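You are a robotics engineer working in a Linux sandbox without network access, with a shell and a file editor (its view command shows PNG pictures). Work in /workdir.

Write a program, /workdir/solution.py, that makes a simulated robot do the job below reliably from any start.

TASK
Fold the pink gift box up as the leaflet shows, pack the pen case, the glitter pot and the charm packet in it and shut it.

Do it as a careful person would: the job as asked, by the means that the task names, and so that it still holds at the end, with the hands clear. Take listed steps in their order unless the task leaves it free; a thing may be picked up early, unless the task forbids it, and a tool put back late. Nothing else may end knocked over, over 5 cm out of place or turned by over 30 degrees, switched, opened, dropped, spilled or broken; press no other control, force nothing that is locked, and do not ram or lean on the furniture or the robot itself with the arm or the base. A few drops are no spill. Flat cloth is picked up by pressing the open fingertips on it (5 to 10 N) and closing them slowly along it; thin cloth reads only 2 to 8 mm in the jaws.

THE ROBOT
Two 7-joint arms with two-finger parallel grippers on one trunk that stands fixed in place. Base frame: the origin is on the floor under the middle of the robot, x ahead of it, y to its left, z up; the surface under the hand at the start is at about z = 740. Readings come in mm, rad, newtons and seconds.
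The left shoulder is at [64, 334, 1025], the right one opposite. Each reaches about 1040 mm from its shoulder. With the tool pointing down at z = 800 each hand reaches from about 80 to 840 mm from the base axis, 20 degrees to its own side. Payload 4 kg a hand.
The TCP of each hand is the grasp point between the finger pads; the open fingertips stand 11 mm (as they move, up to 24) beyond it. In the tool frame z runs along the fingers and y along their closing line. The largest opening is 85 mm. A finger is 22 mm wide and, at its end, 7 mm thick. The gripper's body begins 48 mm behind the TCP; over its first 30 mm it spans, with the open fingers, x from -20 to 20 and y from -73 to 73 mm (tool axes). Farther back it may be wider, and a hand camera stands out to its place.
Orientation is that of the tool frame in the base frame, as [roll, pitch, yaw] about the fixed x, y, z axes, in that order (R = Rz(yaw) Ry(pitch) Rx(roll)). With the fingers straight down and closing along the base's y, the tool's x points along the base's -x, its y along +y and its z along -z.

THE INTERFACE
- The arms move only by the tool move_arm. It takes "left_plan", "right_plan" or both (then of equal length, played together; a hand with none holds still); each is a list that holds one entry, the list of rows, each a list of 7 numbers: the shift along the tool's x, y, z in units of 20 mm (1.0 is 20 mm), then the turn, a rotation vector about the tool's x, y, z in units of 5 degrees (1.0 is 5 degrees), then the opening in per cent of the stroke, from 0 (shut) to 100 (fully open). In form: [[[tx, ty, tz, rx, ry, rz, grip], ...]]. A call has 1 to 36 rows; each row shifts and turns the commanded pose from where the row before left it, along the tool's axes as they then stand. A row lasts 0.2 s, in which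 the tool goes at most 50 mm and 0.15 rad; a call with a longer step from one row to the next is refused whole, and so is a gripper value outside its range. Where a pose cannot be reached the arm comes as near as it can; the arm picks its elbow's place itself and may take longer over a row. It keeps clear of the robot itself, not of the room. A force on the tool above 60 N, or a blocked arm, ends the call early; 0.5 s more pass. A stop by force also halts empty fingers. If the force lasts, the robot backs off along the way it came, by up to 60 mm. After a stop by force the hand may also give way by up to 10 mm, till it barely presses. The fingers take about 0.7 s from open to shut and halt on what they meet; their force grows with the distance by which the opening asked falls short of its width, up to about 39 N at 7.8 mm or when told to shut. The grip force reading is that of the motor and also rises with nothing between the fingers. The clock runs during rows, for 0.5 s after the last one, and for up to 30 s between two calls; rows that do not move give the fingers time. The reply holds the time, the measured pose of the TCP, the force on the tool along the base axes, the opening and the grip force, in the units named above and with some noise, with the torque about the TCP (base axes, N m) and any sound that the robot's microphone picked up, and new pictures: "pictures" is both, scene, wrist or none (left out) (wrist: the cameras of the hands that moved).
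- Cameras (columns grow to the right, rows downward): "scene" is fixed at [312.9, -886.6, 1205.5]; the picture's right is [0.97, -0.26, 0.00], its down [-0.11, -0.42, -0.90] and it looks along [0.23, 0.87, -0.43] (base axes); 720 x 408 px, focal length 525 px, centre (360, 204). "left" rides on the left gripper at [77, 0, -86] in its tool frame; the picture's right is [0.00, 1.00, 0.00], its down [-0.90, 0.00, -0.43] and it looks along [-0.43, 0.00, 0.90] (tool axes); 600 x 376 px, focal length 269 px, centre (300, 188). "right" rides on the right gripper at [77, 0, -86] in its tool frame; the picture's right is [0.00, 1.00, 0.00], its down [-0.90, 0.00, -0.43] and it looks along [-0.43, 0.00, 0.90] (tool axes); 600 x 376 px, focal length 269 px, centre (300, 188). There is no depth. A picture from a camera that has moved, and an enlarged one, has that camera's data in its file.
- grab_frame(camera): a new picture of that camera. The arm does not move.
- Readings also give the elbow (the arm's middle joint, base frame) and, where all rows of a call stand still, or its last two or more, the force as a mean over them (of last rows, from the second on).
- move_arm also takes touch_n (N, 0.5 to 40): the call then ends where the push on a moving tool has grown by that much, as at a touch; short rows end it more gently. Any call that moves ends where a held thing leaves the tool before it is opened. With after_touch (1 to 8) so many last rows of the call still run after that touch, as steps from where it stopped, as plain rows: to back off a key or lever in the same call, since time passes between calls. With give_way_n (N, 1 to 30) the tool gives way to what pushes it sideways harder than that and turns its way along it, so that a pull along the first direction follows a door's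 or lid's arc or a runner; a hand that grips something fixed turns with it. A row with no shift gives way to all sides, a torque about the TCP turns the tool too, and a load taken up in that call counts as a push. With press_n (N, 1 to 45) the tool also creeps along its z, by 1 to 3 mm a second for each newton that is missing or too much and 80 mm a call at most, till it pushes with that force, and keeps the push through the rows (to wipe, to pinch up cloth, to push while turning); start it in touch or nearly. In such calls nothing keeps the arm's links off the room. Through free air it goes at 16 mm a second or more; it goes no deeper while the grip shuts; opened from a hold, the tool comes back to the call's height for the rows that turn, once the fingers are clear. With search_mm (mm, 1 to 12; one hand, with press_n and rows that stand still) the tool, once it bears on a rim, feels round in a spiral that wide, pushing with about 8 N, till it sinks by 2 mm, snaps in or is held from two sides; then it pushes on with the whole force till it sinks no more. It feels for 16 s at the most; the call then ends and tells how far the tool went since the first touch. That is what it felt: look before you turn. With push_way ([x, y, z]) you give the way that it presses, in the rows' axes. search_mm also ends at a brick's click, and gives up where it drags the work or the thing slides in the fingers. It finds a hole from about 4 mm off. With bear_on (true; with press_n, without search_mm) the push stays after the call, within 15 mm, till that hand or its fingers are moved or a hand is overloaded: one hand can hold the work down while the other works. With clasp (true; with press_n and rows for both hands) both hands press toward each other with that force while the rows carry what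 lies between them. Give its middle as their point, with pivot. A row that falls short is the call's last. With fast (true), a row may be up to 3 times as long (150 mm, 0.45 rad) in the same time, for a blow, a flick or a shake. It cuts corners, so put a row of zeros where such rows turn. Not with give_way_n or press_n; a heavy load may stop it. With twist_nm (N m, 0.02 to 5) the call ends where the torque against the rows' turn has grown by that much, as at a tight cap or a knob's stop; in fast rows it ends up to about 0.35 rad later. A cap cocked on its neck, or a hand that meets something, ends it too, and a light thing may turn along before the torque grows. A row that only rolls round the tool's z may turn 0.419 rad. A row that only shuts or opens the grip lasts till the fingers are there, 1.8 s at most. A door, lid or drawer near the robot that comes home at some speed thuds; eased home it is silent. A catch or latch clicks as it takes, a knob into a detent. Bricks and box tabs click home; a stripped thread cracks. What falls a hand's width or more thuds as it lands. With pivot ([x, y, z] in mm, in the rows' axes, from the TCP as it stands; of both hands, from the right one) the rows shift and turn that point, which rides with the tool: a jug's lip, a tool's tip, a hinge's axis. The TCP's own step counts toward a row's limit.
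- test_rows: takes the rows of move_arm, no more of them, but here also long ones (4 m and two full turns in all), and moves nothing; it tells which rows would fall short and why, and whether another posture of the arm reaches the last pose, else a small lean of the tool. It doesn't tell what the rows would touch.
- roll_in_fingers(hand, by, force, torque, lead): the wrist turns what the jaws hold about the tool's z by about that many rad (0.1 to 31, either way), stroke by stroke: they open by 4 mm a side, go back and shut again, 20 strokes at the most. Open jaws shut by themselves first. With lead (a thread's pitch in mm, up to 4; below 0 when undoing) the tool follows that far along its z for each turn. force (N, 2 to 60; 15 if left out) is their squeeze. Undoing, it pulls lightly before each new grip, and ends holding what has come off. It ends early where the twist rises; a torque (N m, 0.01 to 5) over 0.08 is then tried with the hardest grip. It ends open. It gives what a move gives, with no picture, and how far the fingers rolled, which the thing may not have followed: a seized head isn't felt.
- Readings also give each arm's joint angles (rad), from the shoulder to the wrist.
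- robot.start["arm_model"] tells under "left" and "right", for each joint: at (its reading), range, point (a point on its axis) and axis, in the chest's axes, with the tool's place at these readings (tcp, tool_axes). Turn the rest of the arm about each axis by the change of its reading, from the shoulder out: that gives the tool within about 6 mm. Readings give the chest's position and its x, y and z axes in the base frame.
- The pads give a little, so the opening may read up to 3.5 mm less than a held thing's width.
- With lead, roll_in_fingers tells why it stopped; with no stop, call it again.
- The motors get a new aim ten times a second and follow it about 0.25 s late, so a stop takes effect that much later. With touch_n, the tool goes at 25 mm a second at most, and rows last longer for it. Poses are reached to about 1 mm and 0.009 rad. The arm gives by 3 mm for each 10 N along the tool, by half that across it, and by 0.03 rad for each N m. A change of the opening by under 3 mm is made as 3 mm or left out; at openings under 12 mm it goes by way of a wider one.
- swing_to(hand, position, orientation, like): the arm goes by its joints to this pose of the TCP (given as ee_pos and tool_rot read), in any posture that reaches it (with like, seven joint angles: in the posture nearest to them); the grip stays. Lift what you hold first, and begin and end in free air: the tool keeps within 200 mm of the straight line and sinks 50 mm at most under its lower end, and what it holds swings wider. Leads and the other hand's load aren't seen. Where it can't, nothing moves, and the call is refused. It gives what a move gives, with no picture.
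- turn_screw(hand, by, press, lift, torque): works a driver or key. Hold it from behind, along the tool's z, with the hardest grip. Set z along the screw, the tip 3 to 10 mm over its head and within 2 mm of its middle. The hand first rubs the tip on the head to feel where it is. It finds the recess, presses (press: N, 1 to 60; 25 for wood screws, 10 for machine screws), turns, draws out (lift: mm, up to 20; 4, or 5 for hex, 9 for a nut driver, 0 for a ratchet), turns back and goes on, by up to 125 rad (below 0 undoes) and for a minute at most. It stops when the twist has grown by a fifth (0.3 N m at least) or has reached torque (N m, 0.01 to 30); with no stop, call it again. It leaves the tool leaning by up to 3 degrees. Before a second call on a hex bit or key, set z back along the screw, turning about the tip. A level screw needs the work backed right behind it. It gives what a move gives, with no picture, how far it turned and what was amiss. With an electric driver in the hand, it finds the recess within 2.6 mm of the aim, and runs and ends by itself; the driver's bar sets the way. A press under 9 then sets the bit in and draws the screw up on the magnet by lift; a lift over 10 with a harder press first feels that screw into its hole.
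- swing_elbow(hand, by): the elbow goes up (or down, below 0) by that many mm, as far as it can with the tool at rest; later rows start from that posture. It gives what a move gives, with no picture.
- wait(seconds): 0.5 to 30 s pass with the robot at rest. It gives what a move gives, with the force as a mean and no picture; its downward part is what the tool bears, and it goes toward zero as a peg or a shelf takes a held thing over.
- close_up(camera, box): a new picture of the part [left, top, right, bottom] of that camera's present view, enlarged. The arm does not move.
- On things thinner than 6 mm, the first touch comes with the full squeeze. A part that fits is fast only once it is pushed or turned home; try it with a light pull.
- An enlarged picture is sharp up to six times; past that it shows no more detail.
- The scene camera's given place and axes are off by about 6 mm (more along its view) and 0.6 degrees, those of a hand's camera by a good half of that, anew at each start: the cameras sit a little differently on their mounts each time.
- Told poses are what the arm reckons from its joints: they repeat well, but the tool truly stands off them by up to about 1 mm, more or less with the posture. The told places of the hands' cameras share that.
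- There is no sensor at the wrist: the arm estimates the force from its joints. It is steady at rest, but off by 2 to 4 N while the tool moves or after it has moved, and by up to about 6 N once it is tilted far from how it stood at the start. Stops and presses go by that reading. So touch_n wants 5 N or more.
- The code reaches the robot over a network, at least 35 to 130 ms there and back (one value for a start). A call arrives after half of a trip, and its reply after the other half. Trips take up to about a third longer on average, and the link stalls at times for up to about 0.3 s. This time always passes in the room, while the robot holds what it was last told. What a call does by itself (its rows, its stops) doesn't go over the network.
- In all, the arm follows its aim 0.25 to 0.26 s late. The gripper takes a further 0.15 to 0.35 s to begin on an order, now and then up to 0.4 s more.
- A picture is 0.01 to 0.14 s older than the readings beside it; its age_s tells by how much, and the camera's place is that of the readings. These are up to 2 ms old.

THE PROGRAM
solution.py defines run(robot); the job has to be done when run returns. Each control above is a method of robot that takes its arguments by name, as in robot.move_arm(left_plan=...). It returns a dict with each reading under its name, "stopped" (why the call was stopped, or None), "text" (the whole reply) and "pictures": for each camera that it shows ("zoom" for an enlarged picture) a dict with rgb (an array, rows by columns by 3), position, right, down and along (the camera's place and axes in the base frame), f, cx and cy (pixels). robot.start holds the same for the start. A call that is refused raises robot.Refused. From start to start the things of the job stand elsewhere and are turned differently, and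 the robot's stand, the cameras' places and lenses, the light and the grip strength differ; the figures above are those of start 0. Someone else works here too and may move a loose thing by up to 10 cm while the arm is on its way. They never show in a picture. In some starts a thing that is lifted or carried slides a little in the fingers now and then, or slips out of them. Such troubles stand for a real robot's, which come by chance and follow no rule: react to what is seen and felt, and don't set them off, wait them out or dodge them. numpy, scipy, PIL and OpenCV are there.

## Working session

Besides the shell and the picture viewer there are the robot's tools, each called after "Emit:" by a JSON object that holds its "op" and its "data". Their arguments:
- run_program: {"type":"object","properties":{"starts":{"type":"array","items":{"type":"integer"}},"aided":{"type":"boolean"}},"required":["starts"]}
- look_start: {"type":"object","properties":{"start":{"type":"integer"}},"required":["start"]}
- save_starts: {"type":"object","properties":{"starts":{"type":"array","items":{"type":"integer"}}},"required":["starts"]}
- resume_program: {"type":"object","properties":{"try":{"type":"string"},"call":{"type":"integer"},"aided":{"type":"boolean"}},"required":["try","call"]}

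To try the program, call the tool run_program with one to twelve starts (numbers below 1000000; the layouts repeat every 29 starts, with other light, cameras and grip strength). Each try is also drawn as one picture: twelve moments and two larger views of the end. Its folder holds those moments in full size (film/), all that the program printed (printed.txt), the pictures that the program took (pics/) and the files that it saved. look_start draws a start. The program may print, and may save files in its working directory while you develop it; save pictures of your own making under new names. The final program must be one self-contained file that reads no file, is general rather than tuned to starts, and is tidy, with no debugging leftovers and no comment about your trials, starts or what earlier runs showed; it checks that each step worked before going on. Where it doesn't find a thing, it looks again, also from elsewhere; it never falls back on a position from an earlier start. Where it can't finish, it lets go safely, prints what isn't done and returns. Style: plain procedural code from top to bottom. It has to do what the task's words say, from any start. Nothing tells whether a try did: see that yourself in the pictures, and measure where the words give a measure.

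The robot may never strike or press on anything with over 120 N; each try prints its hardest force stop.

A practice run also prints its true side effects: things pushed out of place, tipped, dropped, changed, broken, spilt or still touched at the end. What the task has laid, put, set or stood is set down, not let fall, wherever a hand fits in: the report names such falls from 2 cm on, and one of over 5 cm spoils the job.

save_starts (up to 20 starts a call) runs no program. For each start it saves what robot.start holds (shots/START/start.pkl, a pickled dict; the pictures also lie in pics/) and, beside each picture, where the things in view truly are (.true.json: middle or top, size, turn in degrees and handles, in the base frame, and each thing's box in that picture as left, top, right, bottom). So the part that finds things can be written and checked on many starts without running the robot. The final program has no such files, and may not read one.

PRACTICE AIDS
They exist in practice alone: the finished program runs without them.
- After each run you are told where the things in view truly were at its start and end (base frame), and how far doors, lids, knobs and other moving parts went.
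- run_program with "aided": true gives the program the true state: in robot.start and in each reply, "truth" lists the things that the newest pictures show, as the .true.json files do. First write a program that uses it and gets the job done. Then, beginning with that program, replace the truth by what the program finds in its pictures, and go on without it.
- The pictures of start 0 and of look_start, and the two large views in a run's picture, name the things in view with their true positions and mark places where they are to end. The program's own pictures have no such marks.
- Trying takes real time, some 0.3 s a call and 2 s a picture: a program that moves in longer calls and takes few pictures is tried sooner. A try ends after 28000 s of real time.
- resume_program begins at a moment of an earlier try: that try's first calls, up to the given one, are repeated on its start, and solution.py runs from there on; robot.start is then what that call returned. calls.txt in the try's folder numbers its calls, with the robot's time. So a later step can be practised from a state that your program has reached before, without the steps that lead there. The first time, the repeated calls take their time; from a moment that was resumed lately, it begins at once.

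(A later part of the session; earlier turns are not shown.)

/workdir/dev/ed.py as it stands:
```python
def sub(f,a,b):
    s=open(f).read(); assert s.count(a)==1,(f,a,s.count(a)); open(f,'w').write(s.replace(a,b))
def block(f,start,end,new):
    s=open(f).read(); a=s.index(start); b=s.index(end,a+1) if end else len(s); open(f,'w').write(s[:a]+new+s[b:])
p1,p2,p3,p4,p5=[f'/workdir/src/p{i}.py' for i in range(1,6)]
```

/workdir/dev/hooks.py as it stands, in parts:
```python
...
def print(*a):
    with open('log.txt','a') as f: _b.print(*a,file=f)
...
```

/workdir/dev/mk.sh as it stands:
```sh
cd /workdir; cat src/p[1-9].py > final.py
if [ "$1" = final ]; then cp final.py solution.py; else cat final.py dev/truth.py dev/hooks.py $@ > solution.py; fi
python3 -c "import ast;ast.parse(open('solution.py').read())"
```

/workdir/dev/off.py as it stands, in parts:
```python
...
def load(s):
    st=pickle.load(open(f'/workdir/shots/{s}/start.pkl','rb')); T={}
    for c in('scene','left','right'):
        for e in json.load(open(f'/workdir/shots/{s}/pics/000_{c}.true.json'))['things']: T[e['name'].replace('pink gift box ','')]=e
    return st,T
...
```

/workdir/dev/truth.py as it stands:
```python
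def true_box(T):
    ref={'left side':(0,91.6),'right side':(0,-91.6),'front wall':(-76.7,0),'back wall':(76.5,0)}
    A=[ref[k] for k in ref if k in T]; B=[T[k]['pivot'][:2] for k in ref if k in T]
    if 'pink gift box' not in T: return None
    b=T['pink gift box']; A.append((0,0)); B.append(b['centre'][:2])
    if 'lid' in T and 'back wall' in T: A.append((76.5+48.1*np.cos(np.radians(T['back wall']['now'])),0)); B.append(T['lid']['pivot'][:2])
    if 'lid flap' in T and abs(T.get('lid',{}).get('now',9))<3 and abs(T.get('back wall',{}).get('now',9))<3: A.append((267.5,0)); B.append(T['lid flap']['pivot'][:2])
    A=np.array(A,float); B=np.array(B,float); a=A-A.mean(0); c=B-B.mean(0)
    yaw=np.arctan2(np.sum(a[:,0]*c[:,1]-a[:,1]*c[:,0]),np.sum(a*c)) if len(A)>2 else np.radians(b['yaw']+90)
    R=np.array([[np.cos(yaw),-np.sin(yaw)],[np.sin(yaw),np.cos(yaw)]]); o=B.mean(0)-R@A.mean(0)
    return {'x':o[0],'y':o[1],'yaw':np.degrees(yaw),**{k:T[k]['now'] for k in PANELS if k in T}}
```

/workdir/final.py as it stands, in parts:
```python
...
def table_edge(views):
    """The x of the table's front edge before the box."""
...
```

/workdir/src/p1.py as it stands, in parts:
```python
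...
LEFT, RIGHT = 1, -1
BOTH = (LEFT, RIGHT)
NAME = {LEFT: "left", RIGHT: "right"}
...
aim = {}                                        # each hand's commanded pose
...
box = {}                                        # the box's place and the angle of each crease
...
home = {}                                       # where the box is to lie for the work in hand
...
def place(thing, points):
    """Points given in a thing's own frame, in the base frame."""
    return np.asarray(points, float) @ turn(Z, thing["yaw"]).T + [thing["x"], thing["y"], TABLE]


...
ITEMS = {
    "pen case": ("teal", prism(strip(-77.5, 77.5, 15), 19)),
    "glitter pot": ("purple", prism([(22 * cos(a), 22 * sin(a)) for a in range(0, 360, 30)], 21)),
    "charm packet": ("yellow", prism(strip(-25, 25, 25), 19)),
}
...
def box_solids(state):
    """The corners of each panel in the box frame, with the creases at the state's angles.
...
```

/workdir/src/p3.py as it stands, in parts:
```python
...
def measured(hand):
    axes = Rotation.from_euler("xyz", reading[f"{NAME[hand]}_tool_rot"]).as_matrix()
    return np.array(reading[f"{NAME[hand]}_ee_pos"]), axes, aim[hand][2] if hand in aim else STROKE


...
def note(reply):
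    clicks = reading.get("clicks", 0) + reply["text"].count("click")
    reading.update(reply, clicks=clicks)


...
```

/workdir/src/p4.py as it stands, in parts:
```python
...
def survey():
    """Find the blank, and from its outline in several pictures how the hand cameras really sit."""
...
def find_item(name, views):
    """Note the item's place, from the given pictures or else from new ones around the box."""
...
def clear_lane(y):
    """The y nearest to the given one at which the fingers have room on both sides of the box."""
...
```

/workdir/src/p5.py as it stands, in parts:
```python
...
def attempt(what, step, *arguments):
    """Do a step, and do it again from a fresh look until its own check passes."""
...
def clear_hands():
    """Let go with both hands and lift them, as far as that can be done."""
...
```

View /workdir/pics/a.png

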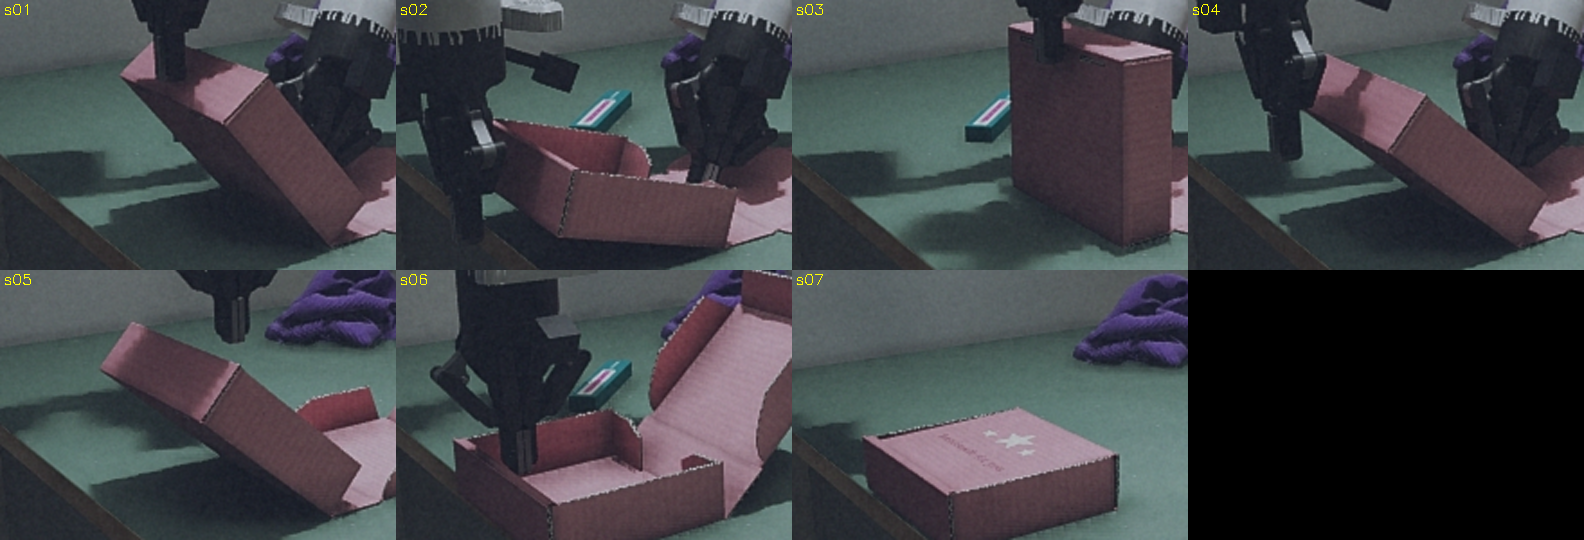

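```bash
cd /workdir; cat > /tmp/e.py <<'EOF'
exec(open('/workdir/dev/ed.py').read())
block(p5,'def run(the_robot):',None,'''def fold_box():
    """Find everything, and fold the box in the leaflet's order, up to its open lid."""
    views = survey()
    edge = table_edge(views)
    for name in ITEMS:
        find_item(name, views[2:])
    farthest = place(box, np.vstack(box_solids(box)))[:, 0].max()
    home.update(x=max(min(445, farthest - 310), edge + 195), y=clear_lane(box["y"]), yaw=0.0)
    attempt("set the blank square", bring_home)
    for hand in (RIGHT, LEFT):
        attempt(f"stand the {NAME[hand]} side up", fold_side, hand)
    for hand in (RIGHT, LEFT):
        attempt(f"turn the {NAME[hand]} ears in", fold_ears, hand)
    attempt("fold the front wall", fold_front)
    home.update(x=min(405, farthest - 340))
    attempt("draw the box nearer", bring_home)
    attempt("fold the back wall", fold_back_wall)
    for hand in (RIGHT, LEFT):
        attempt(f"crease the lid's {NAME[hand]} wing", fold_wing, hand)
    attempt("crease the lid's flap", fold_flap)
    attempt("set the box upright", set_upright)
    home.update(x=max(home["x"], edge + 80))


def run(the_robot):
    global robot
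    robot = the_robot
    note(robot.start)
    aim.update({hand: measured(hand) for hand in BOTH})
    undone = ["fold the box", *(f"pack the {name}" for name in ITEMS), "shut the box"]
    try:
        fold_box()
        undone.pop(0)
        for name in ITEMS:
            attempt(f"pack the {name}", pack, name)
            undone.pop(0)
        attempt("set the box square", bring_home)
        attempt("shut the lid", shut_lid)
    except (Trouble, robot.Refused) as trouble:
        print(f"Stopped: {trouble}. Not done: {', '.join(undone)}.")
        clear_hands()
''')
EOF
python3 /tmp/e.py; bash dev/mk.sh; python3 dev/dry.py 6 ; cp -r src src_077
python3 - <<'EOF'
import json,glob,os
for s in range(27):
    try: T={e['name']:e for c in('scene','left','right') for e in json.load(open(f'/workdir/shots/{s}/pics/000_{c}.true.json'))['things']}
    except Exception as e: print(s,'-'); continue
    b=T['pink gift box']; print(s,b['centre'][:2],b['yaw']+90,[T[n]['centre'][:2] for n in('pen case','glitter pot','charm packet') if n in T])
EOF
grep -h "table_edge" runs/070*/log.txt runs/057*/log.txt | tr '\n' ' '; ls -d runs/070* runs/057*|tr '\n' ' '
```

```text
6 (594.0, 44.0, -24.0) calls 393 {'fold_box/survey/go_to_look:-1:roll': 10, 'fold_box/fold_front/roll_inner_wall:-1:gap': 14, 'shut_lid:-1:gap': 17, 'shut_lid:1:gap': 16}
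0 [453.0, -145.0] -14.0 [[521.0, 144.0], [384.0, -390.0], [494.0, -411.0]]
1 [554.0, -119.0] -36.0 [[566.0, 242.0], [425.0, -336.0], [525.0, -341.0]]
2 [547.0, -166.0] 30.0 [[506.0, 144.0], [423.0, -399.0], [538.0, -403.0]]
3 [399.0, -90.0] 6.0 [[470.0, 241.0], [359.0, -302.0], [428.0, -294.0]]
4 [472.0, 29.0] 17.0 [[482.0, 355.0], [391.0, -180.0], [504.0, -225.0]]
5 [438.0, 44.0] 12.0 [[439.0, 346.0], [320.0, -188.0], [454.0, -182.0]]
6 [594.0, 44.0] -24.0 [[573.0, 338.0], [467.0, -228.0], [594.0, -262.0]]
7 [502.0, -21.0] -31.0 [[375.0, 339.0], [402.0, -236.0], [480.0, -255.0]]
8 [469.0, -149.0] -19.0 [[497.0, 142.0], [380.0, -391.0], [473.0, -405.0]]
9 [450.0, 100.0] 36.0 [[421.0, 348.0], [417.0, -193.0], [542.0, -189.0]]
10 [450.0, 78.0] -15.0 [[478.0, 390.0], [395.0, -187.0], [491.0, -214.0]]
11 [394.0, -50.0] -11.0 [[343.0, 191.0], [369.0, -388.0], [449.0, -416.0]]
12 [439.0, -52.0] -4.0 [[464.0, 223.0], [401.0, -352.0], [472.0, -328.0]]
13 [433.0, 1.0] -13.0 [[350.0, 359.0], [336.0, -205.0], [428.0, -223.0]]
14 [401.0, 5.0] -10.0 [[432.0, 288.0], [368.0, -254.0], [469.0, -225.0]]
15 -
16 -
17 -
18 -
19 -
20 -
21 -
22 -
23 -
24 -
25 -
26 -
   table_edge -> 196.4    table_edge -> 247.6    table_edge -> 295.4    table_edge -> 297.9    table_edge -> 196.9    table_edge -> 196.4    table_edge -> 345.5    table_edge -> 246.9    table_edge -> 66.8    table_edge -> 115.8    table_edge -> 245.6    table_edge -> 195.2    table_edge -> 247.2    table_edge -> 301.8    table_edge -> 298.2    table_edge -> 196.3    table_edge -> 195.2    table_edge -> 345.2    table_edge -> 245.7    table_edge -> 247.4    table_edge -> 245.5    table_edge -> 248.4    table_edge -> 195.4    table_edge -> 195.8 runs/057_start58 runs/057_start59 runs/057_start60 runs/057_start61 runs/057_start63 runs/057_start64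 runs/057_start65 runs/057_start66 runs/057_start68 runs/057_start70 runs/057_start71 runs/057_start72 runs/070_start101 runs/070_start87 runs/070_start88 runs/070_start89 runs/070_start90 runs/070_start92 runs/070_start93 runs/070_start94 runs/070_start95 runs/070_start96 runs/070_start97 runs/070_start98 
```

Emit:
{"op": "run_program", "data": {"starts": [204,205,206,208,209,210,211,212,213,214,216,217], "aided": true}}

```text
start 204: the program ran to its end; ended at 1111 s after 483 calls; force stops 0; side effects: none; picture: runs/077_start204/film.png
truly, at the start (base frame, mm): pink gift box middle [554.0, -119.0, 741.0], turned -126.0 degrees; pen case middle [566.0, 242.0, 749.0], turned 111.0 degrees; pink gift box inside top [556.0, -120.0, 743.0], turned -126.0 degrees; glitter pot middle [425.0, -336.0, 750.0], turned -88.0 degrees; charm packet middle [525.0, -341.0, 749.0], turned -82.0 degrees; pink gift box right back ear middle [568.0, -271.0, 741.0], turned to 0.0 degrees (shut 90.0, open 0.0); pink gift box right lid wing middle [655.0, -321.0, 741.0], turned to 0.0 degrees (shut 90.0, open 0.0); pink gift box right side middle [487.0, -213.0, 741.0], turned to 0.0 degrees (shut 90.0, open 0.0); pink gift box back wall middle [636.0, -178.0, 741.0], turned to -0.0 degrees (shut 90.0, open 0.0); pink gift box lid middle [714.0, -234.0, 741.0], turned to 0.0 degrees (shut 90.0, open 0.0); pink gift box right front ear middle [404.0, -153.0, 741.0], turned to -0.0 degrees (shut 90.0, open 0.0); pink gift box left front ear middle [539.0, 35.0, 741.0], turned to -0.0 degrees (shut 90.0, open 0.0); pink gift box inner wall middle [429.0, -28.0, 741.0], turned to 0.0 degrees (shut 90.0, open 0.0); pink gift box wall top middle [450.0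, -44.0, 741.0], turned to -0.0 degrees (shut 90.0, open 0.0); pink gift box front wall middle [473.0, -60.0, 741.0], turned to -0.0 degrees (shut 90.0, open 0.0); pink gift box lid flap middle [788.0, -287.0, 741.0], turned to 0.0 degrees (shut 90.0, open 0.0)
truly, at the end (base frame, mm): pink gift box left lid wing middle [410.0, -32.0, 769.0], turned to 94.9 degrees (shut 90.0, open 0.0); pink gift box right lid wing middle [411.0, -203.0, 769.0], turned to 93.2 degrees (shut 90.0, open 0.0); pink gift box left side middle [406.0, -26.0, 766.0], turned to 91.3 degrees (shut 90.0, open 0.0); pink gift box right side middle [406.0, -208.0, 766.0], turned to 91.4 degrees (shut 90.0, open 0.0); pink gift box lid middle [413.0, -117.0, 787.0], turned to 94.2 degrees (shut 90.0, open 0.0); pink gift box wall top middle [333.0, -117.0, 789.0], turned to 91.6 degrees (shut 90.0, open 0.0); pink gift box lid flap middle [341.0, -117.0, 766.0], turned to 85.5 degrees (shut 90.0, open 0.0); pink gift box inner wall middle [336.0, -117.0, 766.0], turned to 87.6 degrees (shut 90.0, open 0.0); pink gift box back wall middle [484.0, -117.0, 766.0], turned to 87.5 degrees (shut 90.0, open 0.0); pink gift box front wall middle [329.0, -117.0, 766.0], turned to 89.4 degrees (shut 90.0, open 0.0)
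truly, parts that move: pink gift box right back ear turns from 90 (shut) to 0 (open) degrees: 0 at the start, -78.2 to 157.7 on the way, 90.1 at the end; pink gift box right lid wing turns from 90 (shut) to 0 (open) degrees: 0 at the start, 0 to 156.5 on the way, 93.2 at the end; pink gift box right side turns from 90 (shut) to 0 (open) degrees: 0 at the start, -0.1 to 160.7 on the way, 91.4 at the end; pink gift box back wall turns from 90 (shut) to 0 (open) degrees: -0 at the start, -0.2 to 91.3 on the way, 87.5 at the end; pink gift box lid turns from 90 (shut) to 0 (open) degrees: 0 at the start, -0.2 to 94.2 on the way, 94.2 at the end; pink gift box right front ear turns from 90 (shut) to 0 (open) degrees: -0 at the start, -78.2 to 161.5 on the way, 89.6 at the end; pink gift box left front ear turns from 90 (shut) to 0 (open) degrees: -0 at the start, -77.4 to 159.9 on the way, 89.6 at the end; pink gift box inner wall turns from 90 (shut) to 0 (open) degrees: 0 at the start, -1.5 to 109.6 on the way, 87.6 at the end

start 205: the program ran to its end; ended at 587 s after 242 calls; force stops 0; side effects: none; picture: runs/077_start205/film.png
truly, at the start (base frame, mm): pink gift box middle [547.0, -167.0, 741.0], turned -60.0 degrees; pen case middle [506.0, 144.0, 749.0], turned -78.0 degrees; pink gift box inside top [548.0, -166.0, 743.0], turned -60.0 degrees; glitter pot middle [423.0, -399.0, 750.0], turned -92.0 degrees; charm packet middle [538.0, -404.0, 749.0], turned -88.0 degrees; pink gift box left front ear middle [400.0, -118.0, 741.0], turned to -0.0 degrees (shut 90.0, open 0.0); pink gift box left side middle [489.0, -66.0, 741.0], turned to 0.0 degrees (shut 90.0, open 0.0); pink gift box right front ear middle [516.0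, -318.0, 741.0], turned to -0.0 degrees (shut 90.0, open 0.0); pink gift box left back ear middle [576.0, -16.0, 741.0], turned to 0.0 degrees (shut 90.0, open 0.0); pink gift box right side middle [605.0, -267.0, 741.0], turned to 0.0 degrees (shut 90.0, open 0.0); folded purple t-shirt middle [830.0, -580.0, 771.0], turned -89.0 degrees; pink gift box front wall middle [459.0, -217.0, 741.0], turned to -0.0 degrees (shut 90.0, open 0.0); pink gift box wall top middle [436.0, -231.0, 741.0], turned to -0.0 degrees (shut 90.0, open 0.0); folded purple t-shirt middle [840.0, -576.0, 750.0], turned -91.0 degrees; pink gift box inner wall middle [412.0, -244.0, 741.0], turned to 0.0 degrees (shut 90.0, open 0.0); pink gift box back wall middle [634.0, -116.0, 741.0], turned to -0.0 degrees (shut 90.0, open 0.0)
truly, at the end (base frame, mm): pink gift box middle [414.0, -166.0, 779.0], turned -90.0 degrees; pen case middle [506.0, 144.0, 749.0], turned -78.0 degrees; pink gift box inside top [416.0, -166.0, 780.0], turned -90.0 degrees; glitter pot middle [423.0, -399.0, 750.0], turned -92.0 degrees; charm packet middle [538.0, -404.0, 749.0], turned -88.0 degrees; pink gift box wall top middle [373.0, -166.0, 857.0], turned to 92.2 degrees (shut 90.0, open 0.0); pink gift box inner wall middle [365.0, -166.0, 834.0], turned to 87.0 degrees (shut 90.0, open 0.0); pink gift box front wall middle [359.0, -166.0, 838.0], turned to 89.4 degrees (shut 90.0, open 0.0); pink gift box right side middle [426.0, -257.0, 800.0], turned to 90.7 degrees (shut 90.0, open 0.0); pink gift box left side middle [426.0, -75.0, 800.0], turned to 90.7 degrees (shut 90.0, open 0.0); pink gift box right back ear middle [489.0, -230.0, 764.0], turned to 90.5 degrees (shut 90.0, open 0.0); pink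 gift box left back ear middle [488.0, -102.0, 765.0], turned to 93.4 degrees (shut 90.0, open 0.0); pink gift box back wall middle [505.0, -166.0, 742.0], turned to 29.4 degrees (shut 90.0, open 0.0); pink gift box lid middle [600.0, -166.0, 742.0], turned to -0.0 degrees (shut 90.0, open 0.0); pink gift box right lid wing middle [604.0, -271.0, 742.0], turned to 0.1 degrees (shut 90.0, open 0.0); pink gift box left lid wing middle [603.0, -61.0, 742.0], turned to 0.1 degrees (shut 90.0, open 0.0)
truly, parts that move: pink gift box left front ear turns from 90 (shut) to 0 (open) degrees: -0 at the start, -76 to 161.8 on the way, 89.6 at the end; pink gift box left side turns from 90 (shut) to 0 (open) degrees: 0 at the start, -0.2 to 160 on the way, 90.7 at the end; pink gift box right front ear turns from 90 (shut) to 0 (open) degrees: -0 at the start, -78.7 to 157.9 on the way, 89.6 at the end; pink gift box left back ear turns from 90 (shut) to 0 (open) degrees: 0 at the start, -75.9 to 159.4 on the way, 93.4 at the end; pink gift box right side turns from 90 (shut) to 0 (open) degrees: 0 at the start, -0.2 to 160.8 on the way, 90.7 at the end; pink gift box front wall turns from 90 (shut) to 0 (open) degrees: -0 at the start, -0 to 90.8 on the way, 89.4 at the end; pink gift box wall top turns from 90 (shut) to 0 (open) degrees: -0 at the start, -0 to 98.5 on the way, 92.2 at the end; pink gift box inner wall turns from 90 (shut) to 0 (open) degrees: 0 at the start, -0.2 to 109.2 on the way, 87 at the end

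start 206: the program ran to its end; ended at 1062 s after 449 calls; force stops 0; side effects: none; picture: runs/077_start206/film.png
truly, at the start (base frame, mm): pink gift box middle [399.0, -90.0, 741.0], turned -84.0 degrees; pen case middle [470.0, 241.0, 749.0], turned 104.0 degrees; pink gift box inside top [401.0, -90.0, 743.0], turned -84.0 degrees; glitter pot middle [359.0, -302.0, 750.0], turned -95.0 degrees; charm packet middle [428.0, -294.0, 749.0], turned -98.0 degrees; pink gift box right back ear middle [512.0, -194.0, 741.0], turned to 0.0 degrees (shut 90.0, open 0.0); pink gift box right side middle [412.0, -205.0, 741.0], turned to 0.0 degrees (shut 90.0, open 0.0); pink gift box right lid wing middle [609.0, -173.0, 741.0], turned to 0.0 degrees (shut 90.0, open 0.0); pink gift box left back ear middle [486.0, 36.0, 741.0], turned to 0.0 degrees (shut 90.0, open 0.0); folded purple t-shirt middle [730.0, -479.0, 771.0], turned -89.0 degrees; pink gift box left side middle [387.0, 25.0, 741.0], turned to 0.0 degrees (shut 90.0, open 0.0); folded purple t-shirt middle [740.0, -475.0, 750.0], turned -91.0 degrees; pink gift box left lid wing middle [586.0, 36.0, 741.0], turned to 0.0 degrees (shut 90.0, open 0.0); pink gift box right front ear middle [310.0, -216.0, 741.0], turned to -0.0 degrees (shut 90.0, open 0.0); pink gift box back wall middle [500.0, -79.0, 741.0], turned to -0.0 degrees (shut 90.0, open 0.0); pink gift box left front ear middle [285.0, 14.0, 741.0], turned to -0.0 degrees (shut 90.0, open 0.0)
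truly, at the end (base frame, mm): pink gift box left lid wing middle [379.0, 18.0, 769.0], turned to 93.1 degrees (shut 90.0, open 0.0); pink gift box right lid wing middle [378.0, -153.0, 769.0], turned to 95.3 degrees (shut 90.0, open 0.0); pink gift box left side middle [375.0, 23.0, 766.0], turned to 91.3 degrees (shut 90.0, open 0.0); pink gift box right side middle [373.0, -159.0, 766.0], turned to 91.2 degrees (shut 90.0, open 0.0); pink gift box lid middle [381.0, -68.0, 788.0], turned to 94.0 degrees (shut 90.0, open 0.0); pink gift box wall top middle [300.0, -67.0, 789.0], turned to 91.8 degrees (shut 90.0, open 0.0); pink gift box lid flap middle [309.0, -67.0, 766.0], turned to 85.7 degrees (shut 90.0, open 0.0); pink gift box inner wall middle [304.0, -67.0, 766.0], turned to 87.4 degrees (shut 90.0, open 0.0); pink gift box front wall middle [297.0, -67.0, 766.0], turned to 89.4 degrees (shut 90.0, open 0.0); pink gift box back wall middle [452.0, -69.0, 766.0], turned to 87.5 degrees (shut 90.0, open 0.0)
truly, parts that move: pink gift box right back ear turns from 90 (shut) to 0 (open) degrees: 0 at the start, -78.9 to 156.8 on the way, 90.3 at the end; pink gift box right side turns from 90 (shut) to 0 (open) degrees: 0 at the start, -0.1 to 161.1 on the way, 91.2 at the end; pink gift box right lid wing turns from 90 (shut) to 0 (open) degrees: 0 at the start, 0 to 159.9 on the way, 95.3 at the end; pink gift box left back ear turns from 90 (shut) to 0 (open) degrees: 0 at the start, -77.6 to 158.9 on the way, 90.8 at the end; pink gift box left side turns from 90 (shut) to 0 (open) degrees: 0 at the start, -0.1 to 160.5 on the way, 91.3 at the end; pink gift box left lid wing turns from 90 (shut) to 0 (open) degrees: 0 at the start, 0 to 156.3 on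 the way, 93.1 at the end; pink gift box right front ear turns from 90 (shut) to 0 (open) degrees: -0 at the start, -78.9 to 159.1 on the way, 89.6 at the end; pink gift box back wall turns from 90 (shut) to 0 (open) degrees: -0 at the start, -0.5 to 91.1 on the way, 87.5 at the end

start 208: the program ran to its end; ended at 1115 s after 466 calls; force stops 0; side effects: none; picture: runs/077_start208/film.png
truly, at the start (base frame, mm): pink gift box middle [438.0, 44.0, 741.0], turned -78.0 degrees; pen case middle [439.0, 346.0, 749.0], turned -63.0 degrees; pink gift box inside top [440.0, 45.0, 743.0], turned -78.0 degrees; glitter pot middle [320.0, -188.0, 750.0], turned -91.0 degrees; charm packet middle [454.0, -182.0, 749.0], turned -114.0 degrees; pink gift box left back ear middle [512.0, 178.0, 741.0], turned to 0.0 degrees (shut 90.0, open 0.0); pink gift box left side middle [414.0, 157.0, 741.0], turned to 0.0 degrees (shut 90.0, open 0.0); pink gift box left lid wing middle [611.0, 189.0, 741.0], turned to 0.0 degrees (shut 90.0, open 0.0); pink gift box right side middle [463.0, -69.0, 741.0], turned to 0.0 degrees (shut 90.0, open 0.0); pink gift box back wall middle [537.0, 65.0, 741.0], turned to -0.0 degrees (shut 90.0, open 0.0); pink gift box right back ear middle [561.0, -48.0, 741.0], turned to 0.0 degrees (shut 90.0, open 0.0); pink gift box left front ear middle [314.0, 136.0, 741.0], turned to -0.0 degrees (shut 90.0, open 0.0); pink gift box right front ear middle [362.0, -90.0, 741.0], turned to -0.0 degrees (shut 90.0, open 0.0); pink gift box lid middle [630.0, 85.0, 741.0], turned to 0.0 degrees (shut 90.0, open 0.0); pink gift box front wall middle [340.0, 23.0, 741.0], turned to -0.0 degrees (shut 90.0, open 0.0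); pink gift box right lid wing middle [655.0, -17.0, 741.0], turned to 0.0 degrees (shut 90.0, open 0.0)
truly, at the end (base frame, mm): pink gift box right lid wing middle [411.0, -38.0, 769.0], turned to 96.0 degrees (shut 90.0, open 0.0); pink gift box left lid wing middle [410.0, 133.0, 769.0], turned to 94.6 degrees (shut 90.0, open 0.0); pink gift box right side middle [407.0, -44.0, 766.0], turned to 91.1 degrees (shut 90.0, open 0.0); pink gift box left side middle [405.0, 138.0, 766.0], turned to 91.3 degrees (shut 90.0, open 0.0); pink gift box lid middle [413.0, 47.0, 787.0], turned to 94.2 degrees (shut 90.0, open 0.0); pink gift box wall top middle [332.0, 47.0, 789.0], turned to 92.0 degrees (shut 90.0, open 0.0); pink gift box lid flap middle [341.0, 47.0, 765.0], turned to 85.5 degrees (shut 90.0, open 0.0); pink gift box inner wall middle [336.0, 47.0, 766.0], turned to 87.2 degrees (shut 90.0, open 0.0); pink gift box front wall middle [329.0, 47.0, 766.0], turned to 89.4 degrees (shut 90.0, open 0.0); pink gift box back wall middle [484.0, 47.0, 766.0], turned to 87.6 degrees (shut 90.0, open 0.0)
truly, parts that move: pink gift box left back ear turns from 90 (shut) to 0 (open) degrees: 0 at the start, -78.8 to 157.2 on the way, 91.2 at the end; pink gift box left side turns from 90 (shut) to 0 (open) degrees: 0 at the start, -0.1 to 161 on the way, 91.3 at the end; pink gift box left lid wing turns from 90 (shut) to 0 (open) degrees: 0 at the start, 0 to 158.9 on the way, 94.6 at the end; pink gift box right side turns from 90 (shut) to 0 (open) degrees: 0 at the start, -0.1 to 160.7 on the way, 91.1 at the end; pink gift box back wall turns from 90 (shut) to 0 (open) degrees: -0 at the start, -0.2 to 91.3 on the way, 87.6 at the end; pink gift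 box right back ear turns from 90 (shut) to 0 (open) degrees: 0 at the start, -78.3 to 157.5 on the way, 91 at the end; pink gift box left front ear turns from 90 (shut) to 0 (open) degrees: -0 at the start, -78.9 to 161.3 on the way, 89.6 at the end; pink gift box right front ear turns from 90 (shut) to 0 (open) degrees: -0 at the start, -78.3 to 160 on the way, 89.6 at the end

start 209: the program ran to its end; ended at 1105 s after 456 calls; force stops 0; side effects: none; picture: runs/077_start209/film.png
truly, at the start (base frame, mm): pink gift box middle [594.0, 44.0, 741.0], turned -114.0 degrees; pen case middle [573.0, 338.0, 749.0], turned -44.0 degrees; pink gift box inside top [595.0, 43.0, 743.0], turned -114.0 degrees; glitter pot middle [467.0, -229.0, 750.0], turned -118.0 degrees; charm packet middle [594.0, -262.0, 749.0], turned -88.0 degrees; pink gift box right side middle [547.0, -62.0, 741.0], turned to 0.0 degrees (shut 90.0, open 0.0); pink gift box right back ear middle [639.0, -102.0, 741.0], turned to 0.0 degrees (shut 90.0, open 0.0); pink gift box left front ear middle [546.0, 191.0, 741.0], turned to -0.0 degrees (shut 90.0, open 0.0); pink gift box right front ear middle [453.0, -21.0, 741.0], turned to -0.0 degrees (shut 90.0, open 0.0); pink gift box inner wall middle [452.0, 106.0, 741.0], turned to 0.0 degrees (shut 90.0, open 0.0); pink gift box wall top middle [476.0, 95.0, 741.0], turned to -0.0 degrees (shut 90.0, open 0.0); pink gift box front wall middle [501.0, 84.0, 741.0], turned to -0.0 degrees (shut 90.0, open 0.0); pink gift box left side middle [640.0, 150.0, 741.0], turned to 0.0 degrees (shut 90.0, open 0.0); pink gift box right lid wing middle [734.0, -133.0, 741.0], turned to 0.0 degrees (shut 90.0, open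 0.0); pink gift box back wall middle [686.0, 3.0, 741.0], turned to -0.0 degrees (shut 90.0, open 0.0); pink gift box left back ear middle [732.0, 109.0, 741.0], turned to 0.0 degrees (shut 90.0, open 0.0)
truly, at the end (base frame, mm): pink gift box left lid wing middle [434.0, 130.0, 769.0], turned to 94.6 degrees (shut 90.0, open 0.0); pink gift box right lid wing middle [436.0, -41.0, 769.0], turned to 94.7 degrees (shut 90.0, open 0.0); pink gift box right side middle [431.0, -46.0, 766.0], turned to 91.3 degrees (shut 90.0, open 0.0); pink gift box left side middle [430.0, 136.0, 766.0], turned to 91.2 degrees (shut 90.0, open 0.0); pink gift box lid middle [438.0, 45.0, 788.0], turned to 93.9 degrees (shut 90.0, open 0.0); pink gift box wall top middle [357.0, 44.0, 789.0], turned to 91.0 degrees (shut 90.0, open 0.0); pink gift box inner wall middle [361.0, 44.0, 766.0], turned to 88.2 degrees (shut 90.0, open 0.0); pink gift box back wall middle [508.0, 45.0, 766.0], turned to 87.5 degrees (shut 90.0, open 0.0); pink gift box front wall middle [354.0, 44.0, 766.0], turned to 89.4 degrees (shut 90.0, open 0.0)
truly, parts that move: pink gift box right side turns from 90 (shut) to 0 (open) degrees: 0 at the start, -0.1 to 160.3 on the way, 91.3 at the end; pink gift box right back ear turns from 90 (shut) to 0 (open) degrees: 0 at the start, -77.1 to 159.1 on the way, 90 at the end; pink gift box left front ear turns from 90 (shut) to 0 (open) degrees: -0 at the start, -78.1 to 159.7 on the way, 89.6 at the end; pink gift box right front ear turns from 90 (shut) to 0 (open) degrees: -0 at the start, -77.1 to 162.6 on the way, 89.6 at the end; pink gift box inner wall turns from 90 (shut) to 0 (open) degrees: 0 at the start, -0.2 to 99.8 on the way, 88.2 at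 the end; pink gift box wall top turns from 90 (shut) to 0 (open) degrees: -0 at the start, -0 to 95.5 on the way, 91 at the end; pink gift box front wall turns from 90 (shut) to 0 (open) degrees: -0 at the start, -0 to 91.1 on the way, 89.4 at the end; pink gift box left side turns from 90 (shut) to 0 (open) degrees: 0 at the start, -0.1 to 160.7 on the way, 91.2 at the end

start 210: the program ran to its end; ended at 1063 s after 439 calls; force stops 0; side effects: none; picture: runs/077_start210/film.png
truly, at the start (base frame, mm): pink gift box middle [502.0, -21.0, 741.0], turned -121.0 degrees; pen case middle [375.0, 339.0, 749.0], turned 111.0 degrees; pink gift box inside top [503.0, -22.0, 743.0], turned -121.0 degrees; glitter pot middle [402.0, -235.0, 750.0], turned -114.0 degrees; charm packet middle [481.0, -255.0, 749.0], turned -58.0 degrees; pink gift box right back ear middle [529.0, -171.0, 741.0], turned to 0.0 degrees (shut 90.0, open 0.0); pink gift box right side middle [443.0, -120.0, 741.0], turned to 0.0 degrees (shut 90.0, open 0.0); pink gift box right lid wing middle [620.0, -213.0, 741.0], turned to 0.0 degrees (shut 90.0, open 0.0); pink gift box left front ear middle [473.0, 131.0, 741.0], turned to -0.0 degrees (shut 90.0, open 0.0); pink gift box inner wall middle [369.0, 58.0, 741.0], turned to 0.0 degrees (shut 90.0, open 0.0); pink gift box wall top middle [392.0, 44.0, 741.0], turned to -0.0 degrees (shut 90.0, open 0.0); pink gift box back wall middle [589.0, -72.0, 741.0], turned to -0.0 degrees (shut 90.0, open 0.0); pink gift box front wall middle [415.0, 30.0, 741.0], turned to -0.0 degrees (shut 90.0, open 0.0); pink gift box left side middle [561.0, 79.0, 741.0], turned to 0.0 degrees (shut 90.0, open 0.0);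 pink gift box lid middle [671.0, -121.0, 741.0], turned to 0.0 degrees (shut 90.0, open 0.0); pink gift box right front ear middle [355.0, -68.0, 741.0], turned to -0.0 degrees (shut 90.0, open 0.0)
truly, at the end (base frame, mm): pink gift box left lid wing middle [412.0, 68.0, 769.0], turned to 94.6 degrees (shut 90.0, open 0.0); pink gift box right lid wing middle [411.0, -103.0, 769.0], turned to 94.6 degrees (shut 90.0, open 0.0); pink gift box left side middle [408.0, 73.0, 766.0], turned to 91.3 degrees (shut 90.0, open 0.0); pink gift box right side middle [407.0, -109.0, 766.0], turned to 91.4 degrees (shut 90.0, open 0.0); pink gift box lid middle [414.0, -18.0, 787.0], turned to 94.4 degrees (shut 90.0, open 0.0); pink gift box wall top middle [334.0, -17.0, 789.0], turned to 91.7 degrees (shut 90.0, open 0.0); pink gift box lid flap middle [342.0, -17.0, 765.0], turned to 85.3 degrees (shut 90.0, open 0.0); pink gift box inner wall middle [337.0, -17.0, 766.0], turned to 87.5 degrees (shut 90.0, open 0.0); pink gift box front wall middle [330.0, -17.0, 766.0], turned to 89.4 degrees (shut 90.0, open 0.0); pink gift box back wall middle [485.0, -18.0, 766.0], turned to 87.6 degrees (shut 90.0, open 0.0)
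truly, parts that move: pink gift box right back ear turns from 90 (shut) to 0 (open) degrees: 0 at the start, -78.4 to 156.7 on the way, 90.2 at the end; pink gift box right side turns from 90 (shut) to 0 (open) degrees: 0 at the start, -0.2 to 160.8 on the way, 91.4 at the end; pink gift box right lid wing turns from 90 (shut) to 0 (open) degrees: 0 at the start, 0 to 158.7 on the way, 94.6 at the end; pink gift box left front ear turns from 90 (shut) to 0 (open) degrees: -0 at the start, -78.8 to 159.8 on the way, 89.6 at the end; pink gift box inner wall turns from 90 (shut) to 0 (open) degrees: 0 at the start, -0.2 to 109 on the way, 87.5 at the end; pink gift box wall top turns from 90 (shut) to 0 (open) degrees: -0 at the start, -0 to 97.8 on the way, 91.7 at the end; pink gift box back wall turns from 90 (shut) to 0 (open) degrees: -0 at the start, -0.2 to 91.2 on the way, 87.6 at the end; pink gift box front wall turns from 90 (shut) to 0 (open) degrees: -0 at the start, -0 to 90.8 on the way, 89.4 at the end

start 211: the program ran to its end; ended at 1077 s after 440 calls; force stops 0; side effects: none; picture: runs/077_start211/film.png
truly, at the start (base frame, mm): pink gift box middle [469.0, -149.0, 741.0], turned -109.0 degrees; pen case middle [497.0, 142.0, 749.0], turned 52.0 degrees; pink gift box inside top [470.0, -149.0, 743.0], turned -109.0 degrees; glitter pot middle [380.0, -391.0, 750.0], turned -57.0 degrees; charm packet middle [473.0, -405.0, 749.0], turned -92.0 degrees; pink gift box left front ear middle [410.0, -6.0, 741.0], turned to -0.0 degrees (shut 90.0, open 0.0); pink gift box wall top middle [348.0, -106.0, 741.0], turned to -0.0 degrees (shut 90.0, open 0.0); pink gift box inner wall middle [322.0, -98.0, 741.0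], turned to 0.0 degrees (shut 90.0, open 0.0); pink gift box front wall middle [374.0, -115.0, 741.0], turned to -0.0 degrees (shut 90.0, open 0.0); pink gift box right back ear middle [525.0, -291.0, 741.0], turned to 0.0 degrees (shut 90.0, open 0.0); pink gift box right lid wing middle [622.0, -314.0, 741.0], turned to 0.0 degrees (shut 90.0, open 0.0); pink gift box left side middle [507.0, -40.0, 741.0], turned to 0.0 degrees (shut 90.0, open 0.0); pink gift box right side middle [431.0, -258.0, 741.0], turned to 0.0 degrees (shut 90.0, open 0.0); folded purple t-shirt middle [780.0, -579.0, 771.0], turned -89.0 degrees; pink gift box right front ear middle [334.0, -224.0, 741.0], turned to -0.0 degrees (shut 90.0, open 0.0); pink gift box left back ear middle [602.0, -73.0, 741.0], turned to 0.0 degrees (shut 90.0, open 0.0)
truly, at the end (base frame, mm): pink gift box left lid wing middle [411.0, -62.0, 769.0], turned to 95.4 degrees (shut 90.0, open 0.0); pink gift box right lid wing middle [412.0, -233.0, 769.0], turned to 93.7 degrees (shut 90.0, open 0.0); pink gift box left side middle [406.0, -56.0, 766.0], turned to 91.0 degrees (shut 90.0, open 0.0); pink gift box right side middle [407.0, -238.0, 766.0], turned to 91.2 degrees (shut 90.0, open 0.0); pink gift box lid middle [414.0, -147.0, 788.0], turned to 94.0 degrees (shut 90.0, open 0.0); pink gift box wall top middle [333.0, -147.0, 789.0], turned to 91.6 degrees (shut 90.0, open 0.0); pink gift box lid flap middle [342.0, -147.0, 766.0], turned to 85.7 degrees (shut 90.0, open 0.0); pink gift box inner wall middle [337.0, -147.0, 766.0], turned to 87.6 degrees (shut 90.0, open 0.0); pink gift box back wall middle [484.0, -147.0, 766.0], turned to 87.6 degrees (shut 90.0, open 0.0); pink gift box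 front wall middle [330.0, -147.0, 766.0], turned to 89.4 degrees (shut 90.0, open 0.0)
truly, parts that move: pink gift box left front ear turns from 90 (shut) to 0 (open) degrees: -0 at the start, -77.5 to 160.7 on the way, 89.6 at the end; pink gift box wall top turns from 90 (shut) to 0 (open) degrees: -0 at the start, -0 to 97.9 on the way, 91.6 at the end; pink gift box inner wall turns from 90 (shut) to 0 (open) degrees: 0 at the start, 0 to 108.8 on the way, 87.6 at the end; pink gift box front wall turns from 90 (shut) to 0 (open) degrees: -0 at the start, -0 to 90.9 on the way, 89.4 at the end; pink gift box right back ear turns from 90 (shut) to 0 (open) degrees: 0 at the start, -78.8 to 159.4 on the way, 91.2 at the end; pink gift box right lid wing turns from 90 (shut) to 0 (open) degrees: 0 at the start, 0 to 157.2 on the way, 93.7 at the end; pink gift box left side turns from 90 (shut) to 0 (open) degrees: 0 at the start, -0.1 to 160.5 on the way, 91 at the end; pink gift box right side turns from 90 (shut) to 0 (open) degrees: 0 at the start, -0.1 to 160.9 on the way, 91.2 at the end

start 212: the program ran to its end; ended at 1071 s after 441 calls; force stops 0; side effects: none; picture: runs/077_start212/film.png
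truly, at the start (base frame, mm): pink gift box middle [450.0, 100.0, 741.0], turned -54.0 degrees; pen case middle [421.0, 348.0, 749.0], turned -72.0 degrees; pink gift box inside top [452.0, 101.0, 743.0], turned -54.0 degrees; glitter pot middle [417.0, -193.0, 750.0], turned -94.0 degrees; charm packet middle [542.0, -189.0, 749.0], turned -79.0 degrees; pink gift box right front ear middle [434.0, -54.0, 741.0], turned to -0.0 degrees (shut 90.0, open 0.0); pink gift box left back ear middle [465.0, 252.0, 741.0], turned to 0.0 degrees (shut 90.0, open 0.0); pink gift box left lid wing middle [551.0, 301.0, 741.0], turned to 0.0 degrees (shut 90.0, open 0.0); pink gift box left side middle [383.0, 194.0, 741.0], turned to 0.0 degrees (shut 90.0, open 0.0); pink gift box right side middle [518.0, 6.0, 741.0], turned to 0.0 degrees (shut 90.0, open 0.0); pink gift box inner wall middle [324.0, 10.0, 741.0], turned to -0.0 degrees (shut 90.0, open 0.0); pink gift box wall top middle [346.0, 25.0, 741.0], turned to -0.0 degrees (shut 90.0, open 0.0); pink gift box back wall middle [532.0, 158.0, 741.0], turned to -0.0 degrees (shut 90.0, open 0.0); pink gift box front wall middle [368.0, 41.0, 741.0], turned to -0.0 degrees (shut 90.0, open 0.0); pink gift box lid middle [610.0, 214.0, 741.0], turned to 0.0 degrees (shut 90.0, open 0.0); pink gift box left front ear middle [300.0, 134.0, 741.0], turned to -0.0 degrees (shut 90.0, open 0.0)
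truly, at the end (base frame, mm): pink gift box right lid wing middle [405.0, 15.0, 770.0], turned to 94.7 degrees (shut 90.0, open 0.0); pink gift box left lid wing middle [405.0, 187.0, 770.0], turned to 92.3 degrees (shut 90.0, open 0.0); pink gift box right side middle [401.0, 9.0, 766.0], turned to 91.0 degrees (shut 90.0, open 0.0); pink gift box left side middle [401.0, 192.0, 766.0], turned to 90.8 degrees (shut 90.0, open 0.0); pink gift box lid middle [408.0, 100.0, 788.0], turned to 93.5 degrees (shut 90.0, open 0.0); pink gift box wall top middle [327.0, 100.0, 789.0], turned to 91.6 degrees (shut 90.0, open 0.0); pink gift box lid flap middle [336.0, 100.0, 767.0], turned to 86.2 degrees (shut 90.0, open 0.0); pink gift box inner wall middle [331.0, 100.0, 766.0], turned to 87.6 degrees (shut 90.0, open 0.0); pink gift box front wall middle [324.0, 100.0, 766.0], turned to 89.4 degrees (shut 90.0, open 0.0); pink gift box back wall middle [478.0, 101.0, 766.0], turned to 87.5 degrees (shut 90.0, open 0.0)
truly, parts that move: pink gift box right front ear turns from 90 (shut) to 0 (open) degrees: -0 at the start, -76.9 to 159.8 on the way, 89.6 at the end; pink gift box left back ear turns from 90 (shut) to 0 (open) degrees: 0 at the start, -78.1 to 159.3 on the way, 90.8 at the end; pink gift box left lid wing turns from 90 (shut) to 0 (open) degrees: 0 at the start, 0 to 154.8 on the way, 92.3 at the end; pink gift box left side turns from 90 (shut) to 0 (open) degrees: 0 at the start, -0.2 to 160.7 on the way, 90.8 at the end; pink gift box right side turns from 90 (shut) to 0 (open) degrees: 0 at the start, -0.2 to 160.3 on the way, 91 at the end; pink gift box inner wall turns from 90 (shut) to 0 (open) degrees: -0 at the start, -0.1 to 109.4 on the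 way, 87.6 at the end; pink gift box wall top turns from 90 (shut) to 0 (open) degrees: -0 at the start, -0 to 97.9 on the way, 91.6 at the end; pink gift box back wall turns from 90 (shut) to 0 (open) degrees: -0 at the start, -0.3 to 91.1 on the way, 87.5 at the end

start 213: the program ran to its end; ended at 1058 s after 437 calls; force stops 0; side effects: none; picture: runs/077_start213/film.png
truly, at the start (base frame, mm): pink gift box middle [450.0, 79.0, 741.0], turned -105.0 degrees; pen case middle [478.0, 390.0, 749.0], turned -48.0 degrees; pink gift box inside top [452.0, 78.0, 743.0], turned -105.0 degrees; glitter pot middle [395.0, -187.0, 750.0], turned -80.0 degrees; charm packet middle [492.0, -213.0, 749.0], turned -99.0 degrees; pink gift box left side middle [479.0, 191.0, 741.0], turned to 0.0 degrees (shut 90.0, open 0.0); pink gift box left front ear middle [380.0, 216.0, 741.0], turned to -0.0 degrees (shut 90.0, open 0.0); pink gift box left back ear middle [576.0, 165.0, 741.0], turned to 0.0 degrees (shut 90.0, open 0.0); pink gift box right back ear middle [518.0, -58.0, 741.0], turned to 0.0 degrees (shut 90.0, open 0.0); pink gift box right lid wing middle [617.0, -73.0, 741.0], turned to 0.0 degrees (shut 90.0, open 0.0); pink gift box front wall middle [353.0, 104.0, 741.0], turned to -0.0 degrees (shut 90.0, open 0.0); pink gift box right side middle [421.0, -33.0, 741.0], turned to 0.0 degrees (shut 90.0, open 0.0); pink gift box wall top middle [326.0, 111.0, 741.0], turned to -0.0 degrees (shut 90.0, open 0.0); pink gift box back wall middle [548.0, 53.0, 741.0], turned to -0.0 degrees (shut 90.0, open 0.0); pink gift box inner wall middle [300.0, 118.0, 741.0], turned to 0.0 degrees (shut 90.0, open 0.0); pink gift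 box left lid wing middle [670.0, 131.0, 741.0], turned to 0.0 degrees (shut 90.0, open 0.0)
truly, at the end (base frame, mm): pink gift box right lid wing middle [410.0, -8.0, 769.0], turned to 93.8 degrees (shut 90.0, open 0.0); pink gift box left lid wing middle [410.0, 164.0, 769.0], turned to 94.6 degrees (shut 90.0, open 0.0); pink gift box right side middle [405.0, -13.0, 766.0], turned to 91.3 degrees (shut 90.0, open 0.0); pink gift box left side middle [405.0, 169.0, 766.0], turned to 91.0 degrees (shut 90.0, open 0.0); pink gift box lid middle [412.0, 78.0, 787.0], turned to 94.3 degrees (shut 90.0, open 0.0); pink gift box wall top middle [332.0, 78.0, 789.0], turned to 91.8 degrees (shut 90.0, open 0.0); pink gift box lid flap middle [340.0, 78.0, 765.0], turned to 85.4 degrees (shut 90.0, open 0.0); pink gift box inner wall middle [336.0, 78.0, 766.0], turned to 87.4 degrees (shut 90.0, open 0.0); pink gift box back wall middle [483.0, 78.0, 766.0], turned to 87.6 degrees (shut 90.0, open 0.0); pink gift box front wall middle [328.0, 78.0, 766.0], turned to 89.4 degrees (shut 90.0, open 0.0)
truly, parts that move: pink gift box left side turns from 90 (shut) to 0 (open) degrees: 0 at the start, -0.1 to 160.9 on the way, 91 at the end; pink gift box left front ear turns from 90 (shut) to 0 (open) degrees: -0 at the start, -78.7 to 158.5 on the way, 89.6 at the end; pink gift box left back ear turns from 90 (shut) to 0 (open) degrees: 0 at the start, -78.7 to 158.6 on the way, 90.8 at the end; pink gift box right back ear turns from 90 (shut) to 0 (open) degrees: 0 at the start, -78.1 to 157.1 on the way, 91 at the end; pink gift box right lid wing turns from 90 (shut) to 0 (open) degrees: 0 at the start, 0 to 157.3 on the way, 93.8 at the end; pink gift box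 front wall turns from 90 (shut) to 0 (open) degrees: -0 at the start, -0 to 91.1 on the way, 89.4 at the end; pink gift box right side turns from 90 (shut) to 0 (open) degrees: 0 at the start, -0.1 to 160.7 on the way, 91.3 at the end; pink gift box wall top turns from 90 (shut) to 0 (open) degrees: -0 at the start, -0 to 97.9 on the way, 91.8 at the end

start 214: the program ran to its end; ended at 1062 s after 444 calls; force stops 0; side effects: none; picture: runs/077_start214/film.png
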